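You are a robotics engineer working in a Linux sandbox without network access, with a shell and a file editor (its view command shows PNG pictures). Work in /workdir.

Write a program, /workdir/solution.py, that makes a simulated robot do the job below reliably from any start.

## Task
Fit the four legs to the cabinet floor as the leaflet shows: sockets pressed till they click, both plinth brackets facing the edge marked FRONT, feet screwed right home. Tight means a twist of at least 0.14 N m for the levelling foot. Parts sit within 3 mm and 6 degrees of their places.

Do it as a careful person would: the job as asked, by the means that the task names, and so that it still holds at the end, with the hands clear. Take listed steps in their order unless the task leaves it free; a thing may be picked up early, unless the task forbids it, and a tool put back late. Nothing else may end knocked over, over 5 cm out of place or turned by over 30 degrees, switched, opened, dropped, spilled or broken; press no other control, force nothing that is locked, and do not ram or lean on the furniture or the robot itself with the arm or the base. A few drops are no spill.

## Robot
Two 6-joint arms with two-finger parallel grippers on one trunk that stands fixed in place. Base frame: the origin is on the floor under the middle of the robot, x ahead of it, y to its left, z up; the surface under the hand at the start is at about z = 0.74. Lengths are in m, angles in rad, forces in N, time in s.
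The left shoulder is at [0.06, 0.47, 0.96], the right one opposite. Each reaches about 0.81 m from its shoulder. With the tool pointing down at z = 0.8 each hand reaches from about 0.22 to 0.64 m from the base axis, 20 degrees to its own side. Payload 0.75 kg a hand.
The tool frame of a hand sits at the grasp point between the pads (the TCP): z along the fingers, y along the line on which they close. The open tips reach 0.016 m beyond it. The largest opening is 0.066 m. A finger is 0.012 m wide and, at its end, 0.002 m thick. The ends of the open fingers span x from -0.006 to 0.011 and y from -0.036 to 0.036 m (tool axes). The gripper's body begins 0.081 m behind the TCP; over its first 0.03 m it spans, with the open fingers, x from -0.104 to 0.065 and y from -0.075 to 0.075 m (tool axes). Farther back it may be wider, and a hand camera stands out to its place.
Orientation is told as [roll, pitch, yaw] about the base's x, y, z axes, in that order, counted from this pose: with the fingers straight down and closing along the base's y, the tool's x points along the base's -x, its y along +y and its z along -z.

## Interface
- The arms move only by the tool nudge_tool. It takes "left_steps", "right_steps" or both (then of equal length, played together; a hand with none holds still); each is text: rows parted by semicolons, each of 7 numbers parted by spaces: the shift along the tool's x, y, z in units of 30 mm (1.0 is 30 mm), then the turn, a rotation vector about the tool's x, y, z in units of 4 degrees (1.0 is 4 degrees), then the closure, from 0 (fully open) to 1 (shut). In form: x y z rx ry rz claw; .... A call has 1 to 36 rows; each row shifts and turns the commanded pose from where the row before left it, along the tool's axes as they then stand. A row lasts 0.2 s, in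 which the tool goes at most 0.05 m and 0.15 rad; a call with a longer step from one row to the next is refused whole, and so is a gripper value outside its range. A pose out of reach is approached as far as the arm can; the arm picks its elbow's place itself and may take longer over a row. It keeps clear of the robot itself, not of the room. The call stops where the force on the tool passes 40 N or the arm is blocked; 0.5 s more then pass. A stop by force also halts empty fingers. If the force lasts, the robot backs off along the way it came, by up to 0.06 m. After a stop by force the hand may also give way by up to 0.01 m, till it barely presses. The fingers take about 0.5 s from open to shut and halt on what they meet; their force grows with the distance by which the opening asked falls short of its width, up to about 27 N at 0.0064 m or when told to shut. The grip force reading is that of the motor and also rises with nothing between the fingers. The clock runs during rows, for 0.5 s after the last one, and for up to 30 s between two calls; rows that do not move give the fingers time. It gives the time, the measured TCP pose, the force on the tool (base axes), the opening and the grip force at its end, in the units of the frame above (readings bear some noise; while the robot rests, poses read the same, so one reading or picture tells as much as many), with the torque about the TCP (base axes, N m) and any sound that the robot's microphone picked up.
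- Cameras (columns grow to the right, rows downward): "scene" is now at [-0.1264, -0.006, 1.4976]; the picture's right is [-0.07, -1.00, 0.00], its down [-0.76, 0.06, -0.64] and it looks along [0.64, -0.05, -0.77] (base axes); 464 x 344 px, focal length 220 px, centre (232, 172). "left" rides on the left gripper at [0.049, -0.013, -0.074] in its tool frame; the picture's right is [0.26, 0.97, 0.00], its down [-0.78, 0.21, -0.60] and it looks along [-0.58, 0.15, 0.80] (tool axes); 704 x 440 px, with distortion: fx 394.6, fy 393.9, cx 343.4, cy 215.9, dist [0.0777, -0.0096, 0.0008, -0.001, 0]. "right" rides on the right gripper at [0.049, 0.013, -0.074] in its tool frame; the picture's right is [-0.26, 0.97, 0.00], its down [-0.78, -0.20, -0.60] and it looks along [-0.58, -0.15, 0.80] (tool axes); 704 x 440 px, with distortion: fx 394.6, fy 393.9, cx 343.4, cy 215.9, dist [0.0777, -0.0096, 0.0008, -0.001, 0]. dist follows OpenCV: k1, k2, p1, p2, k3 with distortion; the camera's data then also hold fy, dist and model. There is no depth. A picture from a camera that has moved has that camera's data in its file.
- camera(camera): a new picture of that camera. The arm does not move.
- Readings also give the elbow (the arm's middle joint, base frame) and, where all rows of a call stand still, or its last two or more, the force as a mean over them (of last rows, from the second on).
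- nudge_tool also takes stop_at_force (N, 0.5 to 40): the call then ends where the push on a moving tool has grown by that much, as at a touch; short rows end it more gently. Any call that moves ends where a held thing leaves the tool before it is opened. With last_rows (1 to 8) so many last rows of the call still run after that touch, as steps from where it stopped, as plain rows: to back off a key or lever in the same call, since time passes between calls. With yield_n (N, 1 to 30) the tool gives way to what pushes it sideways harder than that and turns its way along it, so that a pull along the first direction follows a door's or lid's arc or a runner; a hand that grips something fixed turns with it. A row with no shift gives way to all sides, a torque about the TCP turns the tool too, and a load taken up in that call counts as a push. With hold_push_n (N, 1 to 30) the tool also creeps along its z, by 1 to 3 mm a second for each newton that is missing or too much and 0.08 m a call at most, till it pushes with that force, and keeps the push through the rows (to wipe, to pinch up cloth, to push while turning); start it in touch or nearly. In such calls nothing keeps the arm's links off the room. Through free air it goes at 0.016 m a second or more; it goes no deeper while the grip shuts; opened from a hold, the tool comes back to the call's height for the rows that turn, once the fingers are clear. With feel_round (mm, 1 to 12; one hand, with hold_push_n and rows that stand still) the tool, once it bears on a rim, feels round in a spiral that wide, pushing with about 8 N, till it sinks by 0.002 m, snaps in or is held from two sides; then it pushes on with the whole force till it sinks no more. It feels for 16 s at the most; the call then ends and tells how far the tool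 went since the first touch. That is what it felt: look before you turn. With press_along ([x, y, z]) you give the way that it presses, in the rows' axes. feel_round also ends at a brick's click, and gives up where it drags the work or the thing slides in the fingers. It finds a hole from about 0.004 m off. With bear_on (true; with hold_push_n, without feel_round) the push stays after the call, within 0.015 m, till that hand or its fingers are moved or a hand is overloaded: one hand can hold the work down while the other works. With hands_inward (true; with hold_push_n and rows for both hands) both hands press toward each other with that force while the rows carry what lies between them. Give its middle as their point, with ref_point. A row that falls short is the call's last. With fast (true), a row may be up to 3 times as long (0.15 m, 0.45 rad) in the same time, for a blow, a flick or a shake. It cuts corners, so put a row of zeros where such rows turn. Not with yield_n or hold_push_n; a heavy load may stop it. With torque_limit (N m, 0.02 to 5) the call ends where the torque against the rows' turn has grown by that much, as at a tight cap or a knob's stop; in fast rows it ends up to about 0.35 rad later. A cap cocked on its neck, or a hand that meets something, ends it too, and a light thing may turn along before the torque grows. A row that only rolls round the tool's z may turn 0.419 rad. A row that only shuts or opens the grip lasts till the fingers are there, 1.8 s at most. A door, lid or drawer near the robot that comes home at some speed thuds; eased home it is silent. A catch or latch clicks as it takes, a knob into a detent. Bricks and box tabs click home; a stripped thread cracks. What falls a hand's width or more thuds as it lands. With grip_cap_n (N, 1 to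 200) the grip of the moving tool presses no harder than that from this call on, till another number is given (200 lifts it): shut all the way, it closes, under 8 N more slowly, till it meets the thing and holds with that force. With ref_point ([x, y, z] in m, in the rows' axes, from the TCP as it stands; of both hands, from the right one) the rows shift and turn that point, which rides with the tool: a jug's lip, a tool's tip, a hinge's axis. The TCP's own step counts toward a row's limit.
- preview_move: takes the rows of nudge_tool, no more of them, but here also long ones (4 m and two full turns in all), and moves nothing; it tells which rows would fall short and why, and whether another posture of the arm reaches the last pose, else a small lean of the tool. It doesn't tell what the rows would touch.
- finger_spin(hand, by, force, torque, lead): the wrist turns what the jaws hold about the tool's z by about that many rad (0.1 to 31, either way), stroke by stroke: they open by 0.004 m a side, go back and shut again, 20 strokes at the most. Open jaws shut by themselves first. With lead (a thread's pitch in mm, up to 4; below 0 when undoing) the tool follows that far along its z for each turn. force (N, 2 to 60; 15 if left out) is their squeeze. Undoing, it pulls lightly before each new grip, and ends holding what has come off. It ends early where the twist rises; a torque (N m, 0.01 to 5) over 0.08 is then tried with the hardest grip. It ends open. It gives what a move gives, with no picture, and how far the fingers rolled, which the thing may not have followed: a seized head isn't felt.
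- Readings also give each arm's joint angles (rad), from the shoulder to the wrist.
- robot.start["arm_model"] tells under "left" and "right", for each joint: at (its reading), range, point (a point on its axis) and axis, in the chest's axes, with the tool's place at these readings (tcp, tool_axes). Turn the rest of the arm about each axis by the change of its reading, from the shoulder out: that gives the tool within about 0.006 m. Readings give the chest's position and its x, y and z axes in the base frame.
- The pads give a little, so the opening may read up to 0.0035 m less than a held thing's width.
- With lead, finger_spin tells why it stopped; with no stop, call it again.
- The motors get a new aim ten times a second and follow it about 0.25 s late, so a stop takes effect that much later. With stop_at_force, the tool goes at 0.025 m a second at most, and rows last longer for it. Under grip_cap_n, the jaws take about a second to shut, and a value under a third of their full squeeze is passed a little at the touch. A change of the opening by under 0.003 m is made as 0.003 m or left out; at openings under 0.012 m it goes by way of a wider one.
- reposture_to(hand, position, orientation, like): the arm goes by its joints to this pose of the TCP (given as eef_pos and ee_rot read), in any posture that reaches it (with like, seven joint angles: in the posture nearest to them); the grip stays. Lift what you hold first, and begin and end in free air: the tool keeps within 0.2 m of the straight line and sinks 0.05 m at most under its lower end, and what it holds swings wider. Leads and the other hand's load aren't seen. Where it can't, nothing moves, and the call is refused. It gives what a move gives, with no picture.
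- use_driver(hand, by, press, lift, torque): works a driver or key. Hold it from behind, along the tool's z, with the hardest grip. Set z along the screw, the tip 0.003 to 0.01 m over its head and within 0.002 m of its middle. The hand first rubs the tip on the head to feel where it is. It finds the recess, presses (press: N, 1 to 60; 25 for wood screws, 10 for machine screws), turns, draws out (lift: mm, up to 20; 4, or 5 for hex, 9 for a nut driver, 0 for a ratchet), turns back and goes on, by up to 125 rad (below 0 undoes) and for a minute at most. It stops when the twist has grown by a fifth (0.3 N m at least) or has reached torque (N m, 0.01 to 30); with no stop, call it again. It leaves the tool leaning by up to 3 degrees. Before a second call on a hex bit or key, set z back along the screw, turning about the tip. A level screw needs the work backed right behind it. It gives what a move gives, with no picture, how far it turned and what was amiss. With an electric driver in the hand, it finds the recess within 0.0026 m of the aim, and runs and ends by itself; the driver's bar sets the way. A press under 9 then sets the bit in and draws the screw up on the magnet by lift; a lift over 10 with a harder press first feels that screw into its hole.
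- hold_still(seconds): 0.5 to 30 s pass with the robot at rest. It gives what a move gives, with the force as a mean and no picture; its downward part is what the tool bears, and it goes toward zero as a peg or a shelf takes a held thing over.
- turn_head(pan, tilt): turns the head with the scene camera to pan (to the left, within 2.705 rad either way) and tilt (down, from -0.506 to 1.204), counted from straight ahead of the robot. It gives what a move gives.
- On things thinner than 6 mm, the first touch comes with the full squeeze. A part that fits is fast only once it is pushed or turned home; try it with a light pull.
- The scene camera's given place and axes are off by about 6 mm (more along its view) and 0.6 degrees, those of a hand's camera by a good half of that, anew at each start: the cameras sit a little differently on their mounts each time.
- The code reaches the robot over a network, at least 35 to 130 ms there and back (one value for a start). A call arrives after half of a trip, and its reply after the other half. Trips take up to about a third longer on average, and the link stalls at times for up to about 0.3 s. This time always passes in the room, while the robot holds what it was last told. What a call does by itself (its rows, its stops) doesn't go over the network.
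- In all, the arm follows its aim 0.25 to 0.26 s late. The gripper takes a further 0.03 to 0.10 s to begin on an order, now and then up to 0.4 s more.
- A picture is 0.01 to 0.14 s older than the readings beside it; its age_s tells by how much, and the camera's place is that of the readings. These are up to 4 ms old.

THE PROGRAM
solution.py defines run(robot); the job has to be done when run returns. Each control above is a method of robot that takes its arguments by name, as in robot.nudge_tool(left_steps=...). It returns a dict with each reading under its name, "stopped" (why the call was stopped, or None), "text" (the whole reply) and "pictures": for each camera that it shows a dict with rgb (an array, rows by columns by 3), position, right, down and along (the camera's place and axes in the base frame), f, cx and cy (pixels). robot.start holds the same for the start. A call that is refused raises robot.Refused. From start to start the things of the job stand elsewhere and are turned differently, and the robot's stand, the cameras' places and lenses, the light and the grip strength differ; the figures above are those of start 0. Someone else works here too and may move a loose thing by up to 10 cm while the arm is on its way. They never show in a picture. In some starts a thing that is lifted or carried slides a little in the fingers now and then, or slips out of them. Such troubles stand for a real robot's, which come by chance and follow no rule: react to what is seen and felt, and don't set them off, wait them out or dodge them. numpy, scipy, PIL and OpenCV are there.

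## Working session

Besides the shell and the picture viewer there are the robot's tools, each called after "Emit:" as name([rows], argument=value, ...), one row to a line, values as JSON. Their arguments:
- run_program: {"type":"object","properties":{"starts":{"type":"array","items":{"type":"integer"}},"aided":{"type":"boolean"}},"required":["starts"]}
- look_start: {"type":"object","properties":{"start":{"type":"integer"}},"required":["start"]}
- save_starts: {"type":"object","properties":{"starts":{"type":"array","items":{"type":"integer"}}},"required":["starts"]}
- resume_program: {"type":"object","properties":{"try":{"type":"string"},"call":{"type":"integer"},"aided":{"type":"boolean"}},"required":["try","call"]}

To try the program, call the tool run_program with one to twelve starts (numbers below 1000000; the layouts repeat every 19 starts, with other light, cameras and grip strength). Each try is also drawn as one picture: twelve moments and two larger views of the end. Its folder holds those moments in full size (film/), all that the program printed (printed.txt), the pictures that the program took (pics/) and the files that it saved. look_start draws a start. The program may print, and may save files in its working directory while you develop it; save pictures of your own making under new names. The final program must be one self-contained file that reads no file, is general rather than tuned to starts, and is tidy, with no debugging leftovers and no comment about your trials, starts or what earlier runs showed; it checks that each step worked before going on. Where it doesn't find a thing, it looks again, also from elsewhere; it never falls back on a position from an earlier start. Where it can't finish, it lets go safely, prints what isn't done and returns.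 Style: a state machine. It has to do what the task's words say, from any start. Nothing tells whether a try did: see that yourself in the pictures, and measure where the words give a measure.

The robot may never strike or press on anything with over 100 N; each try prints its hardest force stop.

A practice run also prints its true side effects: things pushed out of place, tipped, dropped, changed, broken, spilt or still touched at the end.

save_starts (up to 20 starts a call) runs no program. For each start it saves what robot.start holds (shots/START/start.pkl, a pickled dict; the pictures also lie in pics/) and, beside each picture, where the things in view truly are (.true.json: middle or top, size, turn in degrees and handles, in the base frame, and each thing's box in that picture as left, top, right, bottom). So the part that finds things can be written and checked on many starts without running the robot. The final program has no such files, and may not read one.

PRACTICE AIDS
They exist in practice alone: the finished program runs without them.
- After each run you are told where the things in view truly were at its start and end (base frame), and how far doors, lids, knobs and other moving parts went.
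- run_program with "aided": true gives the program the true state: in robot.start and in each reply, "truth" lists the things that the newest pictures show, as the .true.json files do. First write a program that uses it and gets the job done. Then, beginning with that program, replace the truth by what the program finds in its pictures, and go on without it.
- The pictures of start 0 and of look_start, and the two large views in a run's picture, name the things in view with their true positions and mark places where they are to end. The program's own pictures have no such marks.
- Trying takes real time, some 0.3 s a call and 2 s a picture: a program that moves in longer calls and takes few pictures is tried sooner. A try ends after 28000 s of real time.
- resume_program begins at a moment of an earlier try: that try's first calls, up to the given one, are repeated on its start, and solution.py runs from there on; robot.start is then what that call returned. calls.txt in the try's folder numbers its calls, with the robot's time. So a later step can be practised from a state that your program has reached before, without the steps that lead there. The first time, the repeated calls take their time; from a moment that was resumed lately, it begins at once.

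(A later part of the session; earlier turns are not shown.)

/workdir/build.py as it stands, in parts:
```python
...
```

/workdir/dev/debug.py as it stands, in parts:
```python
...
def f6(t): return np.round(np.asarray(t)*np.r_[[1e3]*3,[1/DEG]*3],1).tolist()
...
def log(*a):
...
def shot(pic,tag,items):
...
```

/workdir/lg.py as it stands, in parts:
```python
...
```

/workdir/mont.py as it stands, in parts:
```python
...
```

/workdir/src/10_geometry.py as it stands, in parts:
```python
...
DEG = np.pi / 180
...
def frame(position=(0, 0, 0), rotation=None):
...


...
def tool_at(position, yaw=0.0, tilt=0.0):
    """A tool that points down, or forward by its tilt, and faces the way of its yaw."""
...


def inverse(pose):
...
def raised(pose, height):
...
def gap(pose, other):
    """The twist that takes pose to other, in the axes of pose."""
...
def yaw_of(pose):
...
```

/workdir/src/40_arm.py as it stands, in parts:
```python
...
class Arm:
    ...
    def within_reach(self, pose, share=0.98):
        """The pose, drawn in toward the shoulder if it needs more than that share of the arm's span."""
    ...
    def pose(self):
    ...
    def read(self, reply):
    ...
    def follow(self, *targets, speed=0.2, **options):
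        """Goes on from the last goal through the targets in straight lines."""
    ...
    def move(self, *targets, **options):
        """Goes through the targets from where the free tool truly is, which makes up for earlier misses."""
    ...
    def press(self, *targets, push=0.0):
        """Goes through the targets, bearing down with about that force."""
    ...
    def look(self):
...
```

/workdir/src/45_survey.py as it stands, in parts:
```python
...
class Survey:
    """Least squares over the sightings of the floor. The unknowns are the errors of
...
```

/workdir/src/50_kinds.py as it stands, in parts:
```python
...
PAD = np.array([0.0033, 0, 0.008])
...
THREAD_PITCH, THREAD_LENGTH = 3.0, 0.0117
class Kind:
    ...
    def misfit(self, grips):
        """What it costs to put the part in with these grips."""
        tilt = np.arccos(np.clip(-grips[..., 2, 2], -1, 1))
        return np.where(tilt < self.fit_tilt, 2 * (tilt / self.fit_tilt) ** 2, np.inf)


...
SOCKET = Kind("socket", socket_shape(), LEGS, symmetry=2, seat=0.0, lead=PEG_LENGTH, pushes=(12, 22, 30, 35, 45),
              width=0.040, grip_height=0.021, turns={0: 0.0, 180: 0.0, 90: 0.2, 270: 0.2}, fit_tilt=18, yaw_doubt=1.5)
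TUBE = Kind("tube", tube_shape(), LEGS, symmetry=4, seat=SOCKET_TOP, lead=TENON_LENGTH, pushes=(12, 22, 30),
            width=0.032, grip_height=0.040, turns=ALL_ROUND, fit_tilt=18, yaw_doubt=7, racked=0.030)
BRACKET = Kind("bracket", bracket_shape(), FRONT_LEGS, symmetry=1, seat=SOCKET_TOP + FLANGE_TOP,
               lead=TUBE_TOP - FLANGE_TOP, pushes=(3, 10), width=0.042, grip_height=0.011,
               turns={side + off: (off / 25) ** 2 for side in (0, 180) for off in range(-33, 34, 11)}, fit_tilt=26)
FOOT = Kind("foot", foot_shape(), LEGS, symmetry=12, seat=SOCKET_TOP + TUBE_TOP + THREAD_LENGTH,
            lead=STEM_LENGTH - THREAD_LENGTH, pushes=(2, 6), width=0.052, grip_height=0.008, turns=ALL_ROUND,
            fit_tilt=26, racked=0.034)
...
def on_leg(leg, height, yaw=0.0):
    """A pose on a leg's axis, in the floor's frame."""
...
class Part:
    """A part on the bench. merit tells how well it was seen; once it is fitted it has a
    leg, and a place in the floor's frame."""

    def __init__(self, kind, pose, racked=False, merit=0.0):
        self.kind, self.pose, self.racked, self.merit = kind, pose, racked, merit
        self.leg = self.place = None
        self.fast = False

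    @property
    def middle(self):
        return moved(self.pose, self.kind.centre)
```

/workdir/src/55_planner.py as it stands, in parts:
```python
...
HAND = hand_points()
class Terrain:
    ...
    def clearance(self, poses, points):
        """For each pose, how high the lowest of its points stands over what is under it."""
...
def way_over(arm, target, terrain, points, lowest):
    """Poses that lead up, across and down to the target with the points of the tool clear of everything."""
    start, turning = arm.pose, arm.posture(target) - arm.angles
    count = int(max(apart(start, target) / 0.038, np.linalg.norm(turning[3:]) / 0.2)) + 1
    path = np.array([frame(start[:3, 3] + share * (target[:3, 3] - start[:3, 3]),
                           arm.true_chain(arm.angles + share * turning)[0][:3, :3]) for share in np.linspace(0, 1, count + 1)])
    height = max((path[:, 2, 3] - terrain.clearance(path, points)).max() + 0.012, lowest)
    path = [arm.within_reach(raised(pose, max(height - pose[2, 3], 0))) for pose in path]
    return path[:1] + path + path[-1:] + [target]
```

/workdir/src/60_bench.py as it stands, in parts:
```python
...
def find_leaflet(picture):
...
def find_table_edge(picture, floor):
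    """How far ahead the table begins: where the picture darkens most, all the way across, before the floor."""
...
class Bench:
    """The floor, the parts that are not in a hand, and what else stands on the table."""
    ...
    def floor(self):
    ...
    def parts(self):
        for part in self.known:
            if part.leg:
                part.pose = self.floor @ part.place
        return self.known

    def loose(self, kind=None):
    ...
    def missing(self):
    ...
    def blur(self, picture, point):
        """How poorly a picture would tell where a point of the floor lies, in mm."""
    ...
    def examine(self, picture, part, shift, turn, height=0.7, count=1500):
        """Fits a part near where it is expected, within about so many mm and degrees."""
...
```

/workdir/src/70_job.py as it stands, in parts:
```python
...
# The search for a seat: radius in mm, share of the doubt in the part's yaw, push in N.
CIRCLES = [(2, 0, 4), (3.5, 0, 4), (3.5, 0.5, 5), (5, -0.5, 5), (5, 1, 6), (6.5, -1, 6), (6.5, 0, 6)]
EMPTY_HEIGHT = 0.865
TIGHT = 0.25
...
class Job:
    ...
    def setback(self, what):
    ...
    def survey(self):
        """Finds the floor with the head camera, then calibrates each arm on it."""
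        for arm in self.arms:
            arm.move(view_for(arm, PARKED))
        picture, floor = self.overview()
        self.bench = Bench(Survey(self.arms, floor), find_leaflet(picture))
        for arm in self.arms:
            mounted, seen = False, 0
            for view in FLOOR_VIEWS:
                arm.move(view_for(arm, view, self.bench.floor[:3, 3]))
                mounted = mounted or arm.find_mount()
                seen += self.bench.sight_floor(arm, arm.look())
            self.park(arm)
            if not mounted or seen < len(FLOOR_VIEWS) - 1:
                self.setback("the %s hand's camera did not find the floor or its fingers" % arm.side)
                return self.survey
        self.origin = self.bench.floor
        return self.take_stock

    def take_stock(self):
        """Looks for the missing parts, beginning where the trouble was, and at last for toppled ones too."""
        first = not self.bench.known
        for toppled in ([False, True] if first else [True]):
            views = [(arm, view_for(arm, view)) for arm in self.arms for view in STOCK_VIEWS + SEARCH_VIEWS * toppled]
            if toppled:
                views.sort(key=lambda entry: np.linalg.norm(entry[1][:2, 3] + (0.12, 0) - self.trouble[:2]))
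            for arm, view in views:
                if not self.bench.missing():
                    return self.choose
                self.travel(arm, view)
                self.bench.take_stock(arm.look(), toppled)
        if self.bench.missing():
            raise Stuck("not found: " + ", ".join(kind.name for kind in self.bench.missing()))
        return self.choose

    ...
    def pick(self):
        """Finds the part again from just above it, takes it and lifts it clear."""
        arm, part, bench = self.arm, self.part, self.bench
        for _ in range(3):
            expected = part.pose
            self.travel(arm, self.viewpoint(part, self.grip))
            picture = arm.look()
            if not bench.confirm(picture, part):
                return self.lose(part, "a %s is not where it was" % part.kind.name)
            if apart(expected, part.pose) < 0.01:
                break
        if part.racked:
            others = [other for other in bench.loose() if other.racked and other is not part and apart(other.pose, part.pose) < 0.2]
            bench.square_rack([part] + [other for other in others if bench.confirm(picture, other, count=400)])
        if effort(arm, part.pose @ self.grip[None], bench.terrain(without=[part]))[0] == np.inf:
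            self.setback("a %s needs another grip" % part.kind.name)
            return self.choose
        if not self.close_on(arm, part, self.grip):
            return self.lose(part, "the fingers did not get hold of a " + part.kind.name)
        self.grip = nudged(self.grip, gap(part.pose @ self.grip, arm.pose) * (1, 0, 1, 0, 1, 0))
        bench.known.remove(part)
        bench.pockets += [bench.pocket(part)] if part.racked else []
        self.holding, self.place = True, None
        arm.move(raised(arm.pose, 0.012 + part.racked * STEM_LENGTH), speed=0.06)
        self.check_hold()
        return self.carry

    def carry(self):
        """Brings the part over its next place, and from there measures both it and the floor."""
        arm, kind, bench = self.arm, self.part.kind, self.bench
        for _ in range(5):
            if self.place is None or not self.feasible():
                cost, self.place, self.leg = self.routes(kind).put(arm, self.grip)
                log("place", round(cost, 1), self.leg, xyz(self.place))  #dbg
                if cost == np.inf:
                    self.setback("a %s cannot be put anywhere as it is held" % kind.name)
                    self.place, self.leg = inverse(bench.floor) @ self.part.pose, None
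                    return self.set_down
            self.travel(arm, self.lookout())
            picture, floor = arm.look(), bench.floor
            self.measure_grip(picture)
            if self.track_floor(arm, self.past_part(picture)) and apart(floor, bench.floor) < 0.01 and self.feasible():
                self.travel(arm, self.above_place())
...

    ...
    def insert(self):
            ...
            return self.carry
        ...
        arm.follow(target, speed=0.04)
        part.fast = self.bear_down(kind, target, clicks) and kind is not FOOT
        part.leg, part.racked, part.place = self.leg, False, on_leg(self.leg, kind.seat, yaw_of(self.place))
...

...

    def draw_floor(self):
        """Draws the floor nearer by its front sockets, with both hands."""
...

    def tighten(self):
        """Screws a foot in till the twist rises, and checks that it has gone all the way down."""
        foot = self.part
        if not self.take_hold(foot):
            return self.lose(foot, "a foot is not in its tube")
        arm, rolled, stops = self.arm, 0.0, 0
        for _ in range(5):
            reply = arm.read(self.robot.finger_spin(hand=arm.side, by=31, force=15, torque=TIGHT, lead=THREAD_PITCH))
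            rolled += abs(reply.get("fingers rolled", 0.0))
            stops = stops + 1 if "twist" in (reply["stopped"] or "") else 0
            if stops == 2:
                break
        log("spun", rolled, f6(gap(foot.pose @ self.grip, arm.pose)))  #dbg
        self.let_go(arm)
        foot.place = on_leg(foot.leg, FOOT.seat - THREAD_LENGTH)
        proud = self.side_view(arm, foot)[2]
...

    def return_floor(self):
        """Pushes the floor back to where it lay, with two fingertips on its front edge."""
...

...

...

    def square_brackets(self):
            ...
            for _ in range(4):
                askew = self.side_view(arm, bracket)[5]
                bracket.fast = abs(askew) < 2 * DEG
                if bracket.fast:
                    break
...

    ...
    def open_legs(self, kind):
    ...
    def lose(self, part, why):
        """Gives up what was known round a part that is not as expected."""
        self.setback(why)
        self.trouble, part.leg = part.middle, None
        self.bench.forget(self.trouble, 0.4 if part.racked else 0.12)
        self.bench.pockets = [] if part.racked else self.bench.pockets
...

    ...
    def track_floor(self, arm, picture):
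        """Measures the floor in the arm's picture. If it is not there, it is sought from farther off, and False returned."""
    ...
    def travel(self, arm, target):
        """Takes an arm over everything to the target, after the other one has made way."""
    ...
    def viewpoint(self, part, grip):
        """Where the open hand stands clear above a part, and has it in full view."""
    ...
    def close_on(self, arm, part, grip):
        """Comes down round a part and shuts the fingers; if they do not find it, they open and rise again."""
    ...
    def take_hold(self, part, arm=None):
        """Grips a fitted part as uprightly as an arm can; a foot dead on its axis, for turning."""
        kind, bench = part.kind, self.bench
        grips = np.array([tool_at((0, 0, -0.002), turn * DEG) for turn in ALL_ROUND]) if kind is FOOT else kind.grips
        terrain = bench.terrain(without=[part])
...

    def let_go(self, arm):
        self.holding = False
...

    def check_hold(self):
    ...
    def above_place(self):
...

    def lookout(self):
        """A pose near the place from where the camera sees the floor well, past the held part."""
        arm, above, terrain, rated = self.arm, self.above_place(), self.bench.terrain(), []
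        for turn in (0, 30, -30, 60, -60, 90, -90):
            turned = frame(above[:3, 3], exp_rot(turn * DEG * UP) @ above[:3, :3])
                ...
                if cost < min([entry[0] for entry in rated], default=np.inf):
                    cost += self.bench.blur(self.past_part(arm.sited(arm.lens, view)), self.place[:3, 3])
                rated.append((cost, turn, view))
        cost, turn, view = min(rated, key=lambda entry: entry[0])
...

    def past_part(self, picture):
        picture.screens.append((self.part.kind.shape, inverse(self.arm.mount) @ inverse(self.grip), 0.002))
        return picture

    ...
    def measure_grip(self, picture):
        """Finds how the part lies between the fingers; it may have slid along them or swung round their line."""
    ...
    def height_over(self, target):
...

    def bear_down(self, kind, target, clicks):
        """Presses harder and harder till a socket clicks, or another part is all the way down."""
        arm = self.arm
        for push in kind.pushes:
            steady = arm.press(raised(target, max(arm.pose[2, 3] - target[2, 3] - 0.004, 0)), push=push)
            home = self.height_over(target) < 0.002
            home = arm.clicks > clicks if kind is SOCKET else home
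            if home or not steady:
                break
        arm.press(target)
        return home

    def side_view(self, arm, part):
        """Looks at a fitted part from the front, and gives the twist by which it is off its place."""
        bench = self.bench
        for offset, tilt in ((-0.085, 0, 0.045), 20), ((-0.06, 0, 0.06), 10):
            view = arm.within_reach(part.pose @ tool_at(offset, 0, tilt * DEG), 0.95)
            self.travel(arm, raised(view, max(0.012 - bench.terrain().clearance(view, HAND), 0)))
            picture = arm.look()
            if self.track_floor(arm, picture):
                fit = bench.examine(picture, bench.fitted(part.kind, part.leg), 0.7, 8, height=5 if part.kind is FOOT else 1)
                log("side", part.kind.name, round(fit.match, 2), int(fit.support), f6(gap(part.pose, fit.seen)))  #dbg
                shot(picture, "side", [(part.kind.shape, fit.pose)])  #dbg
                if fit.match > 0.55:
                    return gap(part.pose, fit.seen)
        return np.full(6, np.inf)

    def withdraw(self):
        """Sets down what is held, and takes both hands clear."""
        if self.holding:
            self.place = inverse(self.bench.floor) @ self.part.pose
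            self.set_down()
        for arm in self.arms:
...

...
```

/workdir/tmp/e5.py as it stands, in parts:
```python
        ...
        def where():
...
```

```bash
cd /workdir && python3 - <<'E'
p='src/70_job.py'; s=open(p).read()
def between(a,b,new):
    global s
    i=s.index(a); j=s.index(b,i); s=s[:i]+new+s[j:]
s=s.replace("Bench(Survey(self.arms, floor), find_leaflet(picture))","Bench(Survey(self.arms, floor), find_leaflet(picture), find_table_edge(picture, floor))")
s=s.replace('''        first = not self.bench.known
''','''        first = not self.bench.known
        for kind in [] if first else self.bench.missing():
            for leg in self.open_legs(kind):
                self.part = Part(kind, self.bench.floor @ on_leg(leg, kind.seat))
                if np.linalg.norm((self.part.middle - self.trouble)[:2]) < 0.05:
                    self.bench.fit_in(self.part, leg)
                    if self.side_view(self.part) is not None:
                        return self.choose
                    self.bench.known.remove(self.part)
''')
s=s.replace('''        self.check_hold()
        return self.carry

    def carry''','''        self.check_hold()
        self.measure_grip(arm.look())
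        return self.carry

    def carry''')
between("        part.fast = self.bear_down(kind, target, clicks) and kind is not FOOT","    def draw_floor",'''        home = self.bear_down(kind, target, clicks)
        self.bench.fit_in(part, self.leg, yaw_of(self.place))
        self.let_go(arm)
        part.fast = home and kind is not FOOT
        return self.tighten if kind is FOOT else self.inspect

    def inspect(self):
        """Looks whether the part that was worked on is all the way down in its seat."""
        part = self.part
        if self.side_view(part) is None:
            return self.lose(part, "a %s is not in its seat" % part.kind.name)
        part.fast = part.fast and part.proud < 0.003
        if not part.fast:
            self.setback("a %s is not right home" % part.kind.name)
        return self.choose

    def press_home(self):
        """Takes a part that is not yet home anew, and presses it again."""
        part = self.part
        if self.take_hold(part):
            part.fast = self.bear_down(part.kind, self.bench.floor @ part.place @ self.grip, self.arm.clicks)
            part.proud = 0.0
            self.let_go(self.arm)
        return self.inspect

''')
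between("    def tighten(self):","    def return_floor",'''    def tighten(self):
        """Screws a foot in till the twist has risen to the torque twice running."""
        foot, stops = self.part, 0
        if self.take_hold(foot):
            for _ in range(5):
                reply = self.arm.read(self.robot.finger_spin(hand=self.arm.side, by=31, force=15, torque=TIGHT, lead=THREAD_PITCH))
                stops = stops + 1 if "twist" in (reply["stopped"] or "") else 0
                if stops == 2:
                    break
            log("spun", f6(gap(foot.pose @ self.grip, self.arm.pose)))  #dbg
            foot.fast, foot.proud = stops == 2, 0.0
            self.let_go(self.arm)
        return self.inspect

''')
s=s.replace("askew = self.side_view(arm, bracket)[5]\n                bracket.fast = abs(askew) < 2 * DEG\n","off = self.side_view(bracket)\n                bracket.fast = off is not None and abs(off[5]) < 2 * DEG\n")
s=s.replace("self.travel(arm, self.lookout())","self.travel(arm, self.lookout(self.above_place(), self.place))")
s=s.replace('''    def lookout(self):
        """A pose near the place from where the camera sees the floor well, past the held part."""
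        arm, above, terrain, rated = self.arm, self.above_place(), self.bench.terrain(), []
''','''    def lookout(self, above, place):
        """A pose near the given one from where the camera can well measure a place on the floor."""
        arm, terrain, rated = self.arm, self.bench.terrain(), []
''').replace("self.place[:3, 3])\n                rated","place[:3, 3])\n                rated")
s=s.replace('''        picture.screens.append((self.part.kind.shape, inverse(self.arm.mount) @ inverse(self.grip), 0.002))
''','''        if self.holding:
            picture.screens.append((self.part.kind.shape, inverse(self.arm.mount) @ inverse(self.grip), 0.002))
''')
between("        for _ in range(3):\n            self.travel(arm, self.viewpoint(part, self.grip))\n            picture = arm.look()\n            if self.track_floor","    def let_go",'''        for _ in range(3):
            self.travel(arm, self.lookout(self.viewpoint(bench.placed(part), self.grip), part.place))
            if self.track_floor(arm, arm.look()):
                self.travel(arm, self.viewpoint(bench.placed(part), self.grip))
                if self.close_on(arm, part, self.grip):
                    return True
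        return False

''')
s=s.replace("tool_at((0, 0, -0.002), turn * DEG)","tool_at((0, 0, 0.005), turn * DEG)")
between("    def bear_down(","    def withdraw(",'''    def bear_down(self, kind, target, clicks):
        """Presses harder and harder till a socket clicks, or another part is all the way down."""
        arm = self.arm
        for push in kind.pushes:
            steady = arm.press(raised(target, max(arm.pose[2, 3] - target[2, 3] - 0.004, 0)), push=push)
            down = self.height_over(target) < 0.002
            if not steady or (arm.clicks > clicks if kind is SOCKET else down):
                break
        arm.press(target)
        return down or arm.clicks > clicks

    def side_view(self, part):
        """Looks at a fitted part from the front, and notes how proud it stands. Gives the twist
        by which it is off its place, or None if it is not there."""
        bench = self.bench
        arm = self.arms[part.leg[1] < 0]
        for offset, tilt in ((-0.075, 0, 0.05), 20), ((-0.05, 0.02 * arm.sign, 0.06), 10), ((-0.09, -0.02 * arm.sign, 0.06), 15):
            view = bench.floor @ on_leg(part.leg, part.place[2, 3] + part.kind.centre[2]) @ tool_at(offset, 0, tilt * DEG)
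            view = arm.within_reach(view, 0.95)
            self.travel(arm, raised(view, max(0.012 - bench.terrain().clearance(view, HAND), 0)))
            picture = arm.look()
            if bench.blur(picture, part.place[:3, 3]) > 10 or self.track_floor(arm, picture):
                fit = bench.examine(picture, bench.placed(part), 1.5, 10 if part.kind is BRACKET else 1, height=5)
                log("side", part.kind.name, round(fit.match, 2), int(fit.support), f6(gap(part.pose, fit.seen)))  #dbg
                shot(picture, "side", [(part.kind.shape, fit.pose)])  #dbg
                if fit.match > 0.55 and fit.support > 40:
                    off = gap(bench.floor @ part.place, fit.seen)
                    part.proud = off[2] * (off[2] > 0.003)
                    return off
        return None

''')
s=s.replace("        self.trouble, part.leg = part.middle, None\n","        self.trouble, part.leg = part.middle, None\n")
open(p,'w').write(s)

p='src/60_bench.py'; s=open(p).read()
s=s.replace('''        for part in self.known:
            if part.leg:
                part.pose = self.floor @ part.place
        return self.known
''','''        return [self.placed(part) for part in self.known]

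    def placed(self, part):
        """The part, with its pose brought up to date if it rides on the floor."""
        if part.leg:
            part.pose = self.floor @ raised(part.place, part.proud)
        return part

    def fit_in(self, part, leg, yaw=0.0):
        """Notes that a part has been put into its seat; a foot has its thread still to go."""
        part.leg, part.racked, part.proud = leg, False, THREAD_LENGTH * (part.kind is FOOT)
        part.place = on_leg(leg, part.kind.seat - part.proud, yaw)
        self.known.append(self.placed(part))
''')
open(p,'w').write(s)

p='src/50_kinds.py'; s=open(p).read()
s=s.replace("leg, and a place in the floor's frame.","leg and a place in the floor's frame, and stands proud of that until it is fast.").replace("        self.fast = False\n","        self.proud, self.fast = 0.0, False\n")
s=s.replace('''        return np.where(tilt < self.fit_tilt, 2 * (tilt / self.fit_tilt) ** 2, np.inf)''','''        firm = grips[..., 2, :] @ (*PAD, 1) < self.corners[:, 2].max() + 0.002
        return np.where(firm & (tilt < self.fit_tilt), 2 * (tilt / self.fit_tilt) ** 2, np.inf)''')
open(p,'w').write(s)
p='src/55_planner.py'; s=open(p).read()
s=s.replace("terrain.clearance(path, points)).max() + 0.012, lowest)","terrain.clearance(path, points)).max() + 0.018, lowest)")
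open(p,'w').write(s)
p='src/70_job.py'; s=open(p).read()
s=s.replace("CIRCLES = [(2, 0, 4), (3.5, 0, 4), (3.5, 0.5, 5), (5, -0.5, 5), (5, 1, 6), (6.5, -1, 6), (6.5, 0, 6)]","CIRCLES = [(2, 0, 4), (3.5, 0, 5), (3.5, 0, 7), (5, 0.5, 7), (5, -0.5, 7), (6.5, 1, 7), (6.5, -1, 7)]")
s=s.replace('''        home = self.bear_down(kind, target, clicks)
''','''        home = self.bear_down(kind, target, clicks)
        if kind is TUBE and self.leg == (1, -1):  #dbg
            arm.move(raised(arm.pose, 0.008), speed=0.03); log("PULL"); self.height_over(target); arm.follow(target); self.bear_down(kind, target, clicks)  #dbg
''')
open(p,'w').write(s)
E
python3 build.py dev
```

```text
dev 1956 lines
```

Emit:
run_program(starts=[1,7,12], aided=true)

```text
start 1: the program crashed; ended at 1920 s after 670 calls; force stops 0; side effects: none; picture: runs/034_start1/film.png
truly, at the start (base frame, m): cabinet floor middle [0.549, 0.004, 0.749], turned -100.0 degrees; leg tube middle [0.469, -0.301, 0.788], turned -86.0 degrees; leg tube middle [0.543, -0.296, 0.788], turned -86.0 degrees; leg tube middle [0.618, -0.291, 0.788], turned -86.0 degrees; leg tube middle [0.693, -0.286, 0.788], turned -86.0 degrees; plinth bracket middle [0.669, 0.277, 0.748], turned -74.0 degrees; plinth bracket middle [0.694, 0.387, 0.748], turned -105.0 degrees; leg socket middle [0.454, 0.256, 0.76], turned -88.0 degrees; levelling foot middle [0.474, -0.385, 0.767], turned -86.0 degrees; leg socket middle [0.403, 0.38, 0.76], turned -98.0 degrees; levelling foot middle [0.549, -0.38, 0.767], turned -86.0 degrees; leg socket middle [0.567, 0.277, 0.76], turned -96.0 degrees; levelling foot middle [0.624, -0.375, 0.767], turned -86.0 degrees; leg socket middle [0.549, 0.399, 0.76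], turned -107.0 degrees; levelling foot middle [0.699, -0.37, 0.767], turned -86.0 degrees; leg rack middle [0.584, -0.336, 0.754], turned -86.0 degrees
truly, at the end (base frame, m): cabinet floor middle [0.419, 0.003, 0.749], turned -92.0 degrees; leg tube middle [0.33, -0.129, 0.807], turned -91.0 degrees; leg tube middle [0.5, -0.134, 0.806], turned -92.0 degrees; leg tube middle [0.337, 0.141, 0.807], turned -1.0 degrees; leg tube middle [0.508, 0.136, 0.806], turned -2.0 degrees; plinth bracket middle [0.329, 0.142, 0.806], turned -93.0 degrees; plinth bracket middle [0.322, -0.128, 0.806], turned -93.0 degrees; leg socket middle [0.338, 0.141, 0.768], turned -92.0 degrees; levelling foot middle [0.33, -0.129, 0.842], turned -31.0 degrees; leg socket middle [0.507, 0.136, 0.767], turned -92.0 degrees; levelling foot middle [0.5, -0.134, 0.842], turned -62.0 degrees; leg socket middle [0.33, -0.129, 0.768], turned -92.0 degrees; levelling foot middle [0.337, 0.141, 0.842], turned -32.0 degrees; leg socket middle [0.5, -0.134, 0.767], turned 88.0 degrees; levelling foot middle [0.508, 0.136, 0.842], turned 8.0 degrees; leg rack middle [0.582, -0.336, 0.754], turned -86.0 degrees
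Setback: a socket is not where it was
Setback: a foot is not right home
Traceback (most recent call last):
  File "solution.py", line 1955, in run
    Job(robot).run()
    ~~~~~~~~~~~~~~^^
  File "solution.py", line 1443, in run
    state = state()
  File "solution.py", line 1670, in return_floor
    arm, bench = self.arms[self.origin[1, 3] < 0], self.bench
                 ~~~~~~~~~^^^^^^^^^^^^^^^^^^^^^^^
TypeError: list indices must be integers or slices, not numpy.bool

start 7: the program crashed; ended at 1839 s after 704 calls; force stops 0; side effects: none; picture: runs/034_start7/film.png
truly, at the start (base frame, m): cabinet floor middle [0.537, -0.022, 0.749], turned -98.0 degrees; leg tube middle [0.419, -0.285, 0.788], turned -99.0 degrees; leg tube middle [0.493, -0.297, 0.788], turned -99.0 degrees; leg tube middle [0.567, -0.309, 0.788], turned -99.0 degrees; leg tube middle [0.641, -0.322, 0.788], turned -99.0 degrees; plinth bracket middle [0.743, 0.262, 0.748], turned -75.0 degrees; plinth bracket middle [0.669, 0.291, 0.748], turned -111.0 degrees; leg socket middle [0.443, 0.24, 0.76], turned -67.0 degrees; levelling foot middle [0.405, -0.368, 0.767], turned -99.0 degrees; leg socket middle [0.433, 0.365, 0.76], turned -82.0 degrees; levelling foot middle [0.479, -0.38, 0.767], turned -99.0 degrees; leg socket middle [0.556, 0.236, 0.76], turned -107.0 degrees; levelling foot middle [0.553, -0.392, 0.767], turned -99.0 degrees; leg socket middle [0.532, 0.339, 0.76], turned -90.0 degrees; levelling foot middle [0.627, -0.404, 0.767], turned -99.0 degrees; leg rack middle [0.523, -0.345, 0.754], turned -99.0 degrees
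truly, at the end (base frame, m): cabinet floor middle [0.429, -0.008, 0.749], turned -92.0 degrees; leg tube middle [0.339, -0.139, 0.807], turned -92.0 degrees; leg tube middle [0.509, -0.146, 0.807], turned -92.0 degrees; leg tube middle [0.519, 0.124, 0.807], turned -1.0 degrees; plinth bracket middle [0.331, -0.139, 0.806], turned -94.0 degrees; plinth bracket middle [0.341, 0.131, 0.806], turned -97.0 degrees; leg socket middle [0.339, -0.139, 0.768], turned -92.0 degrees; levelling foot middle [0.339, -0.139, 0.842], turned -58.0 degrees; leg socket middle [0.509, -0.146, 0.768], turned 88.0 degrees; levelling foot middle [0.509, -0.146, 0.842], turned -62.0 degrees; leg socket middle [0.349, 0.13, 0.768], turned -92.0 degrees; levelling foot middle [0.349, 0.129, 0.842], turned -31.0 degrees; leg socket middle [0.519, 0.124, 0.768], turned -92.0 degrees; levelling foot middle [0.519, 0.124, 0.842], turned -31.0 degrees; leg rack middle [0.522, -0.345, 0.754], turned -100.0 degrees
Setback: the fingers did not get hold of a bracket
Setback: the fingers did not get hold of a bracket
Setback: the fingers did not get hold of a bracket
Setback: a foot is not right home
Setback: a foot is not right home
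Traceback (most recent call last):
  File "solution.py", line 1955, in run
    Job(robot).run()
    ~~~~~~~~~~~~~~^^
  File "solution.py", line 1443, in run
    state = state()
  File "solution.py", line 1670, in return_floor
    arm, bench = self.arms[self.origin[1, 3] < 0], self.bench
                 ~~~~~~~~~^^^^^^^^^^^^^^^^^^^^^^^
TypeError: list indices must be integers or slices, not numpy.bool

start 12: the program ran to its end; ended at 671 s after 430 calls; force stops 0; side effects: none; picture: runs/034_start12/film.png
truly, at the start (base frame, m): cabinet floor middle [0.416, -0.03, 0.749], turned -89.0 degrees; leg tube middle [0.391, -0.291, 0.788], turned -93.0 degrees; leg tube middle [0.465, -0.295, 0.788], turned -93.0 degrees; leg tube middle [0.54, -0.3, 0.788], turned -93.0 degrees; leg tube middle [0.615, -0.304, 0.788], turned -93.0 degrees; plinth bracket middle [0.697, 0.174, 0.748], turned -97.0 degrees; plinth bracket middle [0.707, 0.303, 0.748], turned -140.0 degrees; leg socket middle [0.356, 0.271, 0.76], turned -73.0 degrees; levelling foot middle [0.385, -0.375, 0.767], turned -93.0 degrees; leg socket middle [0.317, 0.369, 0.76], turned -121.0 degrees; levelling foot middle [0.46, -0.379, 0.767], turned -93.0 degrees; leg socket middle [0.479, 0.245, 0.76], turned -87.0 degrees; levelling foot middle [0.535, -0.384, 0.767], turned -93.0 degrees; leg socket middle [0.426, 0.362, 0.76], turned -90.0 degrees; levelling foot middle [0.61, -0.388, 0.767], turned -93.0 degrees
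truly, at the end (base frame, m): cabinet floor middle [0.409, -0.033, 0.749], turned -88.0 degrees; leg tube middle [0.33, -0.172, 0.807], turned -88.0 degrees; leg tube middle [0.5, -0.164, 0.807], turned -88.0 degrees; leg tube middle [0.319, 0.098, 0.806], turned 2.0 degrees; leg tube middle [0.307, 0.0, 0.8], turned -19.0 degrees; plinth bracket middle [0.697, 0.174, 0.748], turned -97.0 degrees; plinth bracket middle [0.707, 0.303, 0.748], turned -140.0 degrees; leg socket middle [0.33, -0.172, 0.768], turned 92.0 degrees; levelling foot middle [0.385, -0.374, 0.767], turned -93.0 degrees; leg socket middle [0.5, -0.164, 0.768], turned 92.0 degrees; levelling foot middle [0.46, -0.379, 0.767], turned -93.0 degrees; leg socket middle [0.318, 0.098, 0.767], turned -88.0 degrees; levelling foot middle [0.535, -0.384, 0.767], turned -93.0 degrees; leg socket middle [0.488, 0.106, 0.768], turned -88.0 degrees; levelling foot middle [0.61, -0.388, 0.767], turned -93.0 degrees; leg rack middle [0.5, -0.339, 0.754], turned -93.0 degrees
Setback: a tube slipped out
Stopping: not found: tube
Not done: tube of the back left leg, bracket of the front left leg, bracket of the front right leg, foot of the front left leg, foot of the front right leg, foot of the back left leg, foot of the back right leg
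```

```bash
cd /workdir && sed -i 's/self.arms\[self.origin\[1, 3\] < 0\]/self.arms[int(self.origin[1, 3] < 0)]/' src/70_job.py && for s in 1 7; do grep -A2 PULL runs/034_start$s/log.txt | grep height | sed 's/[()]//g'; python3 lg.py 034 $s -g "SETB|spun|^side|finger_|#.* finger " | cut -c1-200 | sed 's/hand=.*lead=3.0//; s/the twist at the wrist rose to the torque asked for/TW/' | awk '/side (socket|tube)/{printf "%s %s %s %s; ", substr($3,1,1),$4,$5,$8; next} {print}'; done
```

```text
height [-0.8, -0.5, 4.9, 0.0, -0.0, -0.1] [ 2.5  1.9 -3.6] 2
s 0.97 215 -1.8; s 0.98 238 -1.2; s 0.96 212 -1.7; 191 SETBACK a socket is not where it was
s 0.97 228 -1.9; t 0.8 184 -1.6; t 0.92 192 -3.1; t 0.83 190 -2.3; t 0.93 197 -2.4; 415 side bracket 0.8 88 [1.0 0 -0.6 0 0 0.6]
458 side bracket 0.75 82 [0.7 -0.8 -0.5 0 0.2 0.3]
#491 824.6s finger  [0.3304 -0.126 0.8614] [0.1 -0.6 -0.4] 0.0653 fingers rolled: 6.737 strokes: 5 stopped: the twist at the wrist rose to the torque aske
#492 836.5s finger  [0.3295 -0.1256 0.8628] [0.3 0.7 0.0] 0.0657 fingers rolled: 0.087 strokes: 2 stopped: the twist at the wrist rose to the torque asked
492 spun [-1.0 0.4 4.8 0.7 0.9 34.7]
496 side foot 0.88 128 [-0.5 2.2 0.9 -0.3 -0.3 0.0]
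#531 1158.5s finger  [0.5029 -0.1273 0.8243] [3.2 2.9 0.9] 0.0409 fingers rolled: 0.052 strokes: 3 stopped: the arm has no room for the strokes
531 spun [-7.3 2.6 43.0 -3.8 -8.4 -179.3]
535 side foot 0.87 126 [-1.8 1.6 4.7 0.1 -0.1 0.0]
535 SETBACK a foot is not right home
#544 1278.5s finger  [0.5021 -0.1333 0.8624] [0.0 -1.0 -0.5] 0.066 fingers rolled: 1.99 strokes: 3 stopped: the twist at the wrist rose to the torque aske
#545 1296.3s finger  [0.507 -0.132 0.8701] [-1.0 -1.3 -0.8] 0.066 fingers rolled: 0 strokes: 2 stopped: the twist at the wrist rose to the torque asked fo
545 spun [-5.9 -4.7 -9.7 -0.3 -0.6 50.6]
549 side foot 0.86 124 [-1.8 1.3 1.0 0 -0.2 0.0]
#606 1507.8s finger  [0.3436 0.1411 0.8513] [0.2 -0.4 -1.2] 0.066 fingers rolled: 6.929 strokes: 5 stopped: the twist at the wrist rose to the torque asked
#607 1519.9s finger  [0.3427 0.1401 0.851] [0.3 -0.2 -0.1] 0.066 fingers rolled: 0 strokes: 2 stopped: TW
607 spun [-3.4 -1.1 13.4 0.2 0 25.1]
611 side foot 0.89 140 [-1.1 2.1 0.9 -0.5 0.1 -0.0]
#665 1893.7s finger  [0.5091 0.1377 0.8654] [2.9 -1.7 -0.2] 0.066 fingers rolled: 1.955 strokes: 4 stopped: the twist at the wrist rose to the torque asked
#666 1914.5s finger  [0.5081 0.1379 0.8669] [2.9 -2.0 -0.4] 0.0657 fingers rolled: 0.227 strokes: 2 stopped: the twist at the wrist rose to the torque aske
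666 spun [1.6 -0.3 -2.4 -0.5 -0.8 9.4]
670 side foot 0.87 136 [-0.3 2.3 0.9 -0.3 -0.1 0.0]
height [-0.5, 0.2, 5.9, 0.2, 0.2, -0.1] [ 3.3  1.3 -3.3] 2
s 0.95 212 -2.4; s 0.98 228 -1.8; s 0.88 205 -1.5; s 0.99 209 -1.5; t 0.85 191 -1.9; t 0.94 193 -2.4; t 0.81 182 -2.9; t 0.9 188 -2.5; 400 side bracket 0.7 80 [2.3 -0.4 -1.5 -0.1 0 -1.1]
410 SETBACK the fingers did not get hold of a bracket
422 SETBACK the fingers did not get hold of a bracket
434 SETBACK the fingers did not get hold of a bracket
484 side bracket 0.86 86 [0.9 0.6 -1.0 0.2 0.1 1.7]
#516 854.1s finger  [0.342 -0.1411 0.8594] [1.8 1.1 0.5] 0.0655 fingers rolled: 6.929 strokes: 5 stopped: the twist at the wrist rose to the torque asked 
#517 866.4s finger  [0.342 -0.1417 0.8611] [0.1 0 0.9] 0.0655 fingers rolled: 0.227 strokes: 2 stopped: the twist at the wrist rose to the torque asked fo
517 spun [-0.9 0.4 6.0 0.9 1.0 27.7]
521 side foot 0.82 122 [-2.1 1.6 1.1 -0.1 0 0.0]
#555 1071.1s finger  [0.5101 -0.1458 0.8839] [1.7 1.6 0.2] 0 fingers rolled: 0 strokes: 0 stopped: the grip shut on nothing
#556 1073.2s finger  [0.5099 -0.1459 0.8837] [1.1 1.4 1.1] 0 fingers rolled: 0 strokes: 0 stopped: the jaws are shut and hold nothing
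#557 1075.2s finger  [0.5098 -0.146 0.8835] [2.6 1.0 0.1] 0 fingers rolled: 0 strokes: 0 stopped: the jaws are shut and hold nothing
557 spun [-0.3 0.5 -17.1 0.4 -1.7 -32.5]
561 side foot 0.9 130 [-1.8 1.2 5.4 0.1 -0.1 0.0]
561 SETBACK a foot is not right home
#569 1169.8s finger  [0.5106 -0.1473 0.8509] [-0.2 0.8 -0.4] 0.0661 fingers rolled: 8.901 strokes: 5 stopped: the twist at the wrist rose to the torque as
#570 1188.8s finger  [0.5126 -0.1465 0.8563] [-2.8 -2.4 -0.2] 0.0661 fingers rolled: 0.017 strokes: 2 stopped: the twist at the wrist rose to the torque a
570 spun [-2.7 -1.9 3.9 0 0.6 -70.3]
574 side foot 0.89 129 [-1.8 1.7 1.2 0 -0.1 0.0]
#625 1374.2s finger  [0.3447 0.1226 0.8607] [0.3 -1.4 -0.3] 0.0658 fingers rolled: 6.754 strokes: 5 stopped: the twist at the wrist rose to the torque aske
#626 1397.8s finger  [0.3468 0.1174 0.8573] [-0.1 0.7 -0.5] 0.0655 fingers rolled: 0.087 strokes: 2 stopped: the twist at the wrist rose to the torque aske
626 spun [-6.4 0.2 8.5 0.2 0.9 26.6]
630 side foot 0.81 129 [-1.8 1.0 1.0 -0.2 -0.4 -0.0]
#684 1671.3s finger  [0.518 0.1161 0.8866] [0.5 -0.9 0.9] 0 fingers rolled: 3.142 strokes: 2 stopped: the grip shut on nothing
#685 1673.3s finger  [0.5179 0.1162 0.8864] [0.8 -0.8 0.7] 0 fingers rolled: 0 strokes: 0 stopped: the jaws are shut and hold nothing
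#686 1675.4s finger  [0.5179 0.1163 0.8862] [1.2 -0.3 -0.1] 0 fingers rolled: 0 strokes: 0 stopped: the jaws are shut and hold nothing
686 spun [-5.5 -0.1 -19.9 -0.7 -1.2 84.4]
690 side foot 0.85 131 [-1.6 1.3 5.2 0.1 -0.2 -0.0]
690 SETBACK a foot is not right home
#699 1819.2s finger  [0.5197 0.1166 0.875] [-4.4 3.0 -0.3] 0.0661 fingers rolled: 2.915 strokes: 5 stopped: the twist at the wrist rose to the torque asked
#700 1832.4s finger  [0.5196 0.1152 0.8768] [-0.8 0.8 0.0] 0.0641 fingers rolled: 0.087 strokes: 2 stopped: the twist at the wrist rose to the torque asked
700 spun [-4.8 -0.5 -17.2 0.1 -0.7 21.1]
704 side foot 0.84 131 [-1.7 1.7 0.9 0.1 -0.2 -0.0]
```

```bash
cd /workdir && python3 lg.py 034 12 372 430 -t | cut -c1-230 | grep -v "^line_up\|rack yaw"; ls runs/034_start12 | grep stock.jpg | tail -22 | tr '\n' ' '
```

```text
==372 choose tube right None
truth ['g tube' 0.33 -0.172 0.807 2.0 0 'g tube' 0.5 -0.164 0.807 2.0 0 'g tube' 0.319 0.098 0.806 92.0 0 'g tube' 0.308 -0.001 0.8 64.0 0]
chosen tube left 0.8 [0.3096 -0.001 0.7812 62.6 0.0] tilt 8
==372 pick tube left None
truth ['g tube' 0.33 -0.172 0.807 2.0 0 'g tube' 0.5 -0.164 0.807 2.0 0 'g tube' 0.319 0.098 0.806 92.0 0 'g tube' 0.308 -0.001 0.8 64.0 0]
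confirm tube 0.87 215 [-1.4 0.2 -1.0 0.1 -0.1 1.8]
close_on [-0.2 -0.2 1.8 0 -0.1 0.0]
held tube 0.8 195 [0 -0.2 0 -0.1 0.1 -0.2] 0.031
==382 carry tube left None
truth ['g tube' 0.33 -0.172 0.807 2.0 0 'g tube' 0.5 -0.164 0.807 2.0 0 'g tube' 0.319 0.098 0.806 92.0 0 'g tube' 0.307 0 0.812 64.0 0]
place 0.6 1 1 [0.085 0.135 0.03 90.0 0.0]
lookout 7.1 -30 0.057
#383 588.0s left=11 [0.3588 0.0426 0.8789] [1.8 -1.6 -0.1] 0 stopped in row 5 left hand: the held thing left the tool; the commanded pose is now the measured one
==383 recover tube left 1 1
truth ['g tube' 0.33 -0.172 0.807 2.0 0 'g tube' 0.5 -0.164 0.807 2.0 0 'g tube' 0.319 0.098 0.806 92.0 0 'g tube' 0.307 0 0.8 71.0 0]
SETBACK a tube slipped out
==384 take_stock tube left 1 1
truth ['g tube' 0.33 -0.172 0.807 2.0 0 'g tube' 0.5 -0.164 0.807 2.0 0 'g tube' 0.319 0.098 0.806 92.0 0 'g tube' 0.307 0 0.8 71.0 0]
Traceback most recent call last:
  File "solution.py" line 1443 in run
    state = state
  File "solution.py" line 1508 in take_stock
    raise Stuck"not found: " + " ".joinkind.name for kind in self.bench.missing
<run_path>.Stuck: not found: tube

v071_stock.jpg v073_stock.jpg v386_stock.jpg v389_stock.jpg v392_stock.jpg v394_stock.jpg v397_stock.jpg v399_stock.jpg v402_stock.jpg v404_stock.jpg v406_stock.jpg v408_stock.jpg v410_stock.jpg v413_stock.jpg v415_stock.jpg v417_stock.jpg v419_stock.jpg v421_stock.jpg v423_stock.jpg v426_stock.jpg v428_stock.jpg v430_stock.jpg 
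```

```bash
cd /workdir && for s in 1 7; do grep -h " finger " runs/034_start$s/log.txt | sed 's/hand=//; s/by=31.*lead=3.0//; s/the twist at the wrist rose to the torque asked for/TW/; s/fingers rolled//; s/t=\([0-9.]*\)\/[0-9]*\/[0-9]*/\1/; s/,//g' | cut -c1-190 | grep -v "strokes: 0"; done | head -40; python3 lg.py 034 7 400 412 -a -t | cut -c1-220
```

```text
#490 781.0 finger right  [0.3308 -0.1261 0.864] [-2.1 -2.7 0.9] 0.0647 : 18.5 strokes: 7
#491 824.6 finger right  [0.3304 -0.126 0.8614] [0.1 -0.6 -0.4] 0.0653 : 6.737 strokes: 5 stopped: TW
#492 836.5 finger right  [0.3295 -0.1256 0.8628] [0.3 0.7 0.0] 0.0657 : 0.087 strokes: 2 stopped: TW
#527 947.8 finger right  [0.5019 -0.1339 0.8467] [2.0 1.7 0.6] 0.066 : 4.136 strokes: 5
#528 1008.4 finger right  [0.5029 -0.1325 0.8472] [-2.4 -1.1 0.1] 0.066 : 1.92 strokes: 4
#529 1070.7 finger right  [0.5028 -0.131 0.8353] [-1.2 -0.8 0.5] 0.0657 : 4.311 strokes: 4
#530 1132.2 finger right  [0.5032 -0.1271 0.8303] [-0.6 -0.3 0.2] 0.0657 : 7.278 strokes: 4
#531 1158.5 finger right  [0.5029 -0.1273 0.8243] [3.2 2.9 0.9] 0.0409 : 0.052 strokes: 3 stopped: the arm has no room for the strokes
#543 1245.0 finger right  [0.5017 -0.1346 0.8587] [2.1 1.6 0.2] 0.066 : 5.69 strokes: 5
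#544 1278.5 finger right  [0.5021 -0.1333 0.8624] [0.0 -1.0 -0.5] 0.066 : 1.99 strokes: 3 stopped: TW
#545 1296.3 finger right  [0.507 -0.132 0.8701] [-1.0 -1.3 -0.8] 0.066 : 0.0 strokes: 2 stopped: TW
#605 1443.5 finger left  [0.3456 0.1398 0.8573] [-2.1 1.0 1.0] 0.066 : 18.326 strokes: 7
#606 1507.8 finger left  [0.3436 0.1411 0.8513] [0.2 -0.4 -1.2] 0.066 : 6.929 strokes: 5 stopped: TW
#607 1519.9 finger left  [0.3427 0.1401 0.851] [0.3 -0.2 -0.1] 0.066 : 0.0 strokes: 2 stopped: TW
#662 1667.1 finger left  [0.5123 0.1349 0.8791] [1.7 -1.5 0.1] 0.066 : 9.093 strokes: 5
#663 1744.7 finger left  [0.5092 0.1391 0.8626] [3.0 -3.2 0.4] 0.066 : 12.217 strokes: 6
#664 1809.1 finger left  [0.5079 0.1375 0.8518] [-2.0 1.6 -0.8] 0.0657 : 2.112 strokes: 3
#665 1893.7 finger left  [0.5091 0.1377 0.8654] [2.9 -1.7 -0.2] 0.066 : 1.955 strokes: 4 stopped: TW
#666 1914.5 finger left  [0.5081 0.1379 0.8669] [2.9 -2.0 -0.4] 0.0657 : 0.227 strokes: 2 stopped: TW
#515 810.3 finger right  [0.3435 -0.1407 0.8613] [-0.4 -2.1 -0.1] 0.0661 : 18.151 strokes: 7
#516 854.1 finger right  [0.342 -0.1411 0.8594] [1.8 1.1 0.5] 0.0655 : 6.929 strokes: 5 stopped: TW
#517 866.4 finger right  [0.342 -0.1417 0.8611] [0.1 0.0 0.9] 0.0655 : 0.227 strokes: 2 stopped: TW
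#553 981.2 finger right  [0.5073 -0.1475 0.8731] [2.3 1.9 0.5] 0.0655 : 10.228 strokes: 5
#554 1050.8 finger right  [0.5086 -0.1477 0.8796] [-1.8 -0.7 0.4] 0.0661 : 6.283 strokes: 5
#569 1169.8 finger right  [0.5106 -0.1473 0.8509] [-0.2 0.8 -0.4] 0.0661 : 8.901 strokes: 5 stopped: TW
#570 1188.8 finger right  [0.5126 -0.1465 0.8563] [-2.8 -2.4 -0.2] 0.0661 : 0.017 strokes: 2 stopped: TW
#624 1326.7 finger left  [0.3464 0.1226 0.8606] [-0.9 0.9 0.7] 0.0658 : 18.5 strokes: 7
#625 1374.2 finger left  [0.3447 0.1226 0.8607] [0.3 -1.4 -0.3] 0.0658 : 6.754 strokes: 5 stopped: TW
#626 1397.8 finger left  [0.3468 0.1174 0.8573] [-0.1 0.7 -0.5] 0.0655 : 0.087 strokes: 2 stopped: TW
#682 1550.3 finger left  [0.517 0.1169 0.87] [-4.7 3.0 0.6] 0.0661 : 8.587 strokes: 5
#683 1618.2 finger left  [0.5169 0.1155 0.8795] [1.3 -1.7 0.1] 0.0661 : 4.817 strokes: 5
#684 1671.3 finger left  [0.518 0.1161 0.8866] [0.5 -0.9 0.9] 0.0 : 3.142 strokes: 2 stopped: the grip shut on nothing
#698 1759.8 finger left  [0.5177 0.1154 0.8634] [-0.3 1.0 1.2] 0.0658 : 5.917 strokes: 5
#699 1819.2 finger left  [0.5197 0.1166 0.875] [-4.4 3.0 -0.3] 0.0661 : 2.915 strokes: 5 stopped: TW
#700 1832.4 finger left  [0.5196 0.1152 0.8768] [-0.8 0.8 0.0] 0.0641 : 0.087 strokes: 2 stopped: TW
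sight left 0.99 109 [-0.3 0.1 0 0 0 -0.1]
side bracket 0.7 80 [2.3 -0.4 -1.5 -0.1 0 -1.1]
==400 choose bracket left -1 1
truth ['racket' 0.743 0.262 0.748 15.0 0 'racket' 0.339 0.13 0.806 -3.0 0]
chosen bracket left 16.1 [0.7454 0.2754 0.7402 14.6 0.0] tilt 43
==400 pick bracket left -1 1
truth ['racket' 0.743 0.262 0.748 15.0 0 'racket' 0.339 0.13 0.806 -3.0 0]
#401 592.4s left=20 [0.7149 0.2607 0.7854] [-3.1 1.7 1.3] 0.0658
confirm bracket 0.84 119 [-0.2 1.2 0.4 0.2 -0.1 0.8]
#403 593.7s left=3 [0.7445 0.2603 0.7734] [-6.6 2.5 2.3] 0.0658
#404 594.7s left=2 [0.7454 0.2601 0.7725] [-2.6 0.9 0.8] 0.0658
line_up 0 [ 0.5 -0.8  3.6] 0.27
#405 595.6s left=2 [0.7479 0.2595 0.7762] [-9.3 2.9 3.6] 0.0658
line_up 1 [ 3.2 -1.4 12.2] 0.84
#406 596.7s left=2 [0.7466 0.2605 0.7711] [-8.0 4.1 3.8] 0.0658
line_up 2 [ 2.  -0.3  7.3] 0.77
#407 597.6s left=2 [0.747 0.2604 0.7707] [-3.5 1.5 3.1] 0.0658
line_up 3 [ 2.5 -0.4  6.9] 1.03
#408 598.5s left=2 [0.7459 0.2605 0.769] [-6.7 2.3 4.3] 0.0658 left hand out of reach approached as far as the arm can: row 1 row 1: joint 2 at its end 1 is at the shoulder; short by 0.005 m and 0.017 rad
line_up 4 [ 1.2 -0.3  5.1] 0.67
close_on [-4.3 -0.4 -3.0 0.3 -0.6 -0.0]
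#409 599.5s left=2 [0.7456 0.2605 0.7687] [-9.7 4.5 4.3] 0.0658
#410 600.8s left=4 [0.7414 0.2626 0.7999] [5.5 -2.6 -2.8] 0.0658
SETBACK the fingers did not get hold of a bracket
==410 take_stock bracket left -1 1
truth ['racket' 0.743 0.262 0.748 15.0 0 'racket' 0.339 0.13 0.806 -3.0 0]
#411 604.0s left=13 [0.5658 0.2874 0.9607] [0.3 0.3 -1.5] 0.0658
stock bracket False 0.84 154 [0.7453 0.2753 0.7399 15.2 0.0]
rack yaw -8.2 12
==412 choose bracket left -1 1
truth ['racket' 0.743 0.262 0.748 15.0 0 'racket' 0.339 0.13 0.806 -3.0 0]
chosen bracket left 16.2 [0.7453 0.2753 0.7399 15.2 0.0] tilt 43
==412 pick bracket left -1 1
truth ['racket' 0.743 0.262 0.748 15.0 0 'racket' 0.339 0.13 0.806 -3.0 0]
```

```bash
cd /workdir && python3 mont.py tmp/m.png 2 0.7 0 runs/034_start12/v386_stock.jpg runs/034_start12/v389_stock.jpg runs/034_start12/v392_stock.jpg runs/034_start12/v394_stock.jpg
```

```text
(no output)
```

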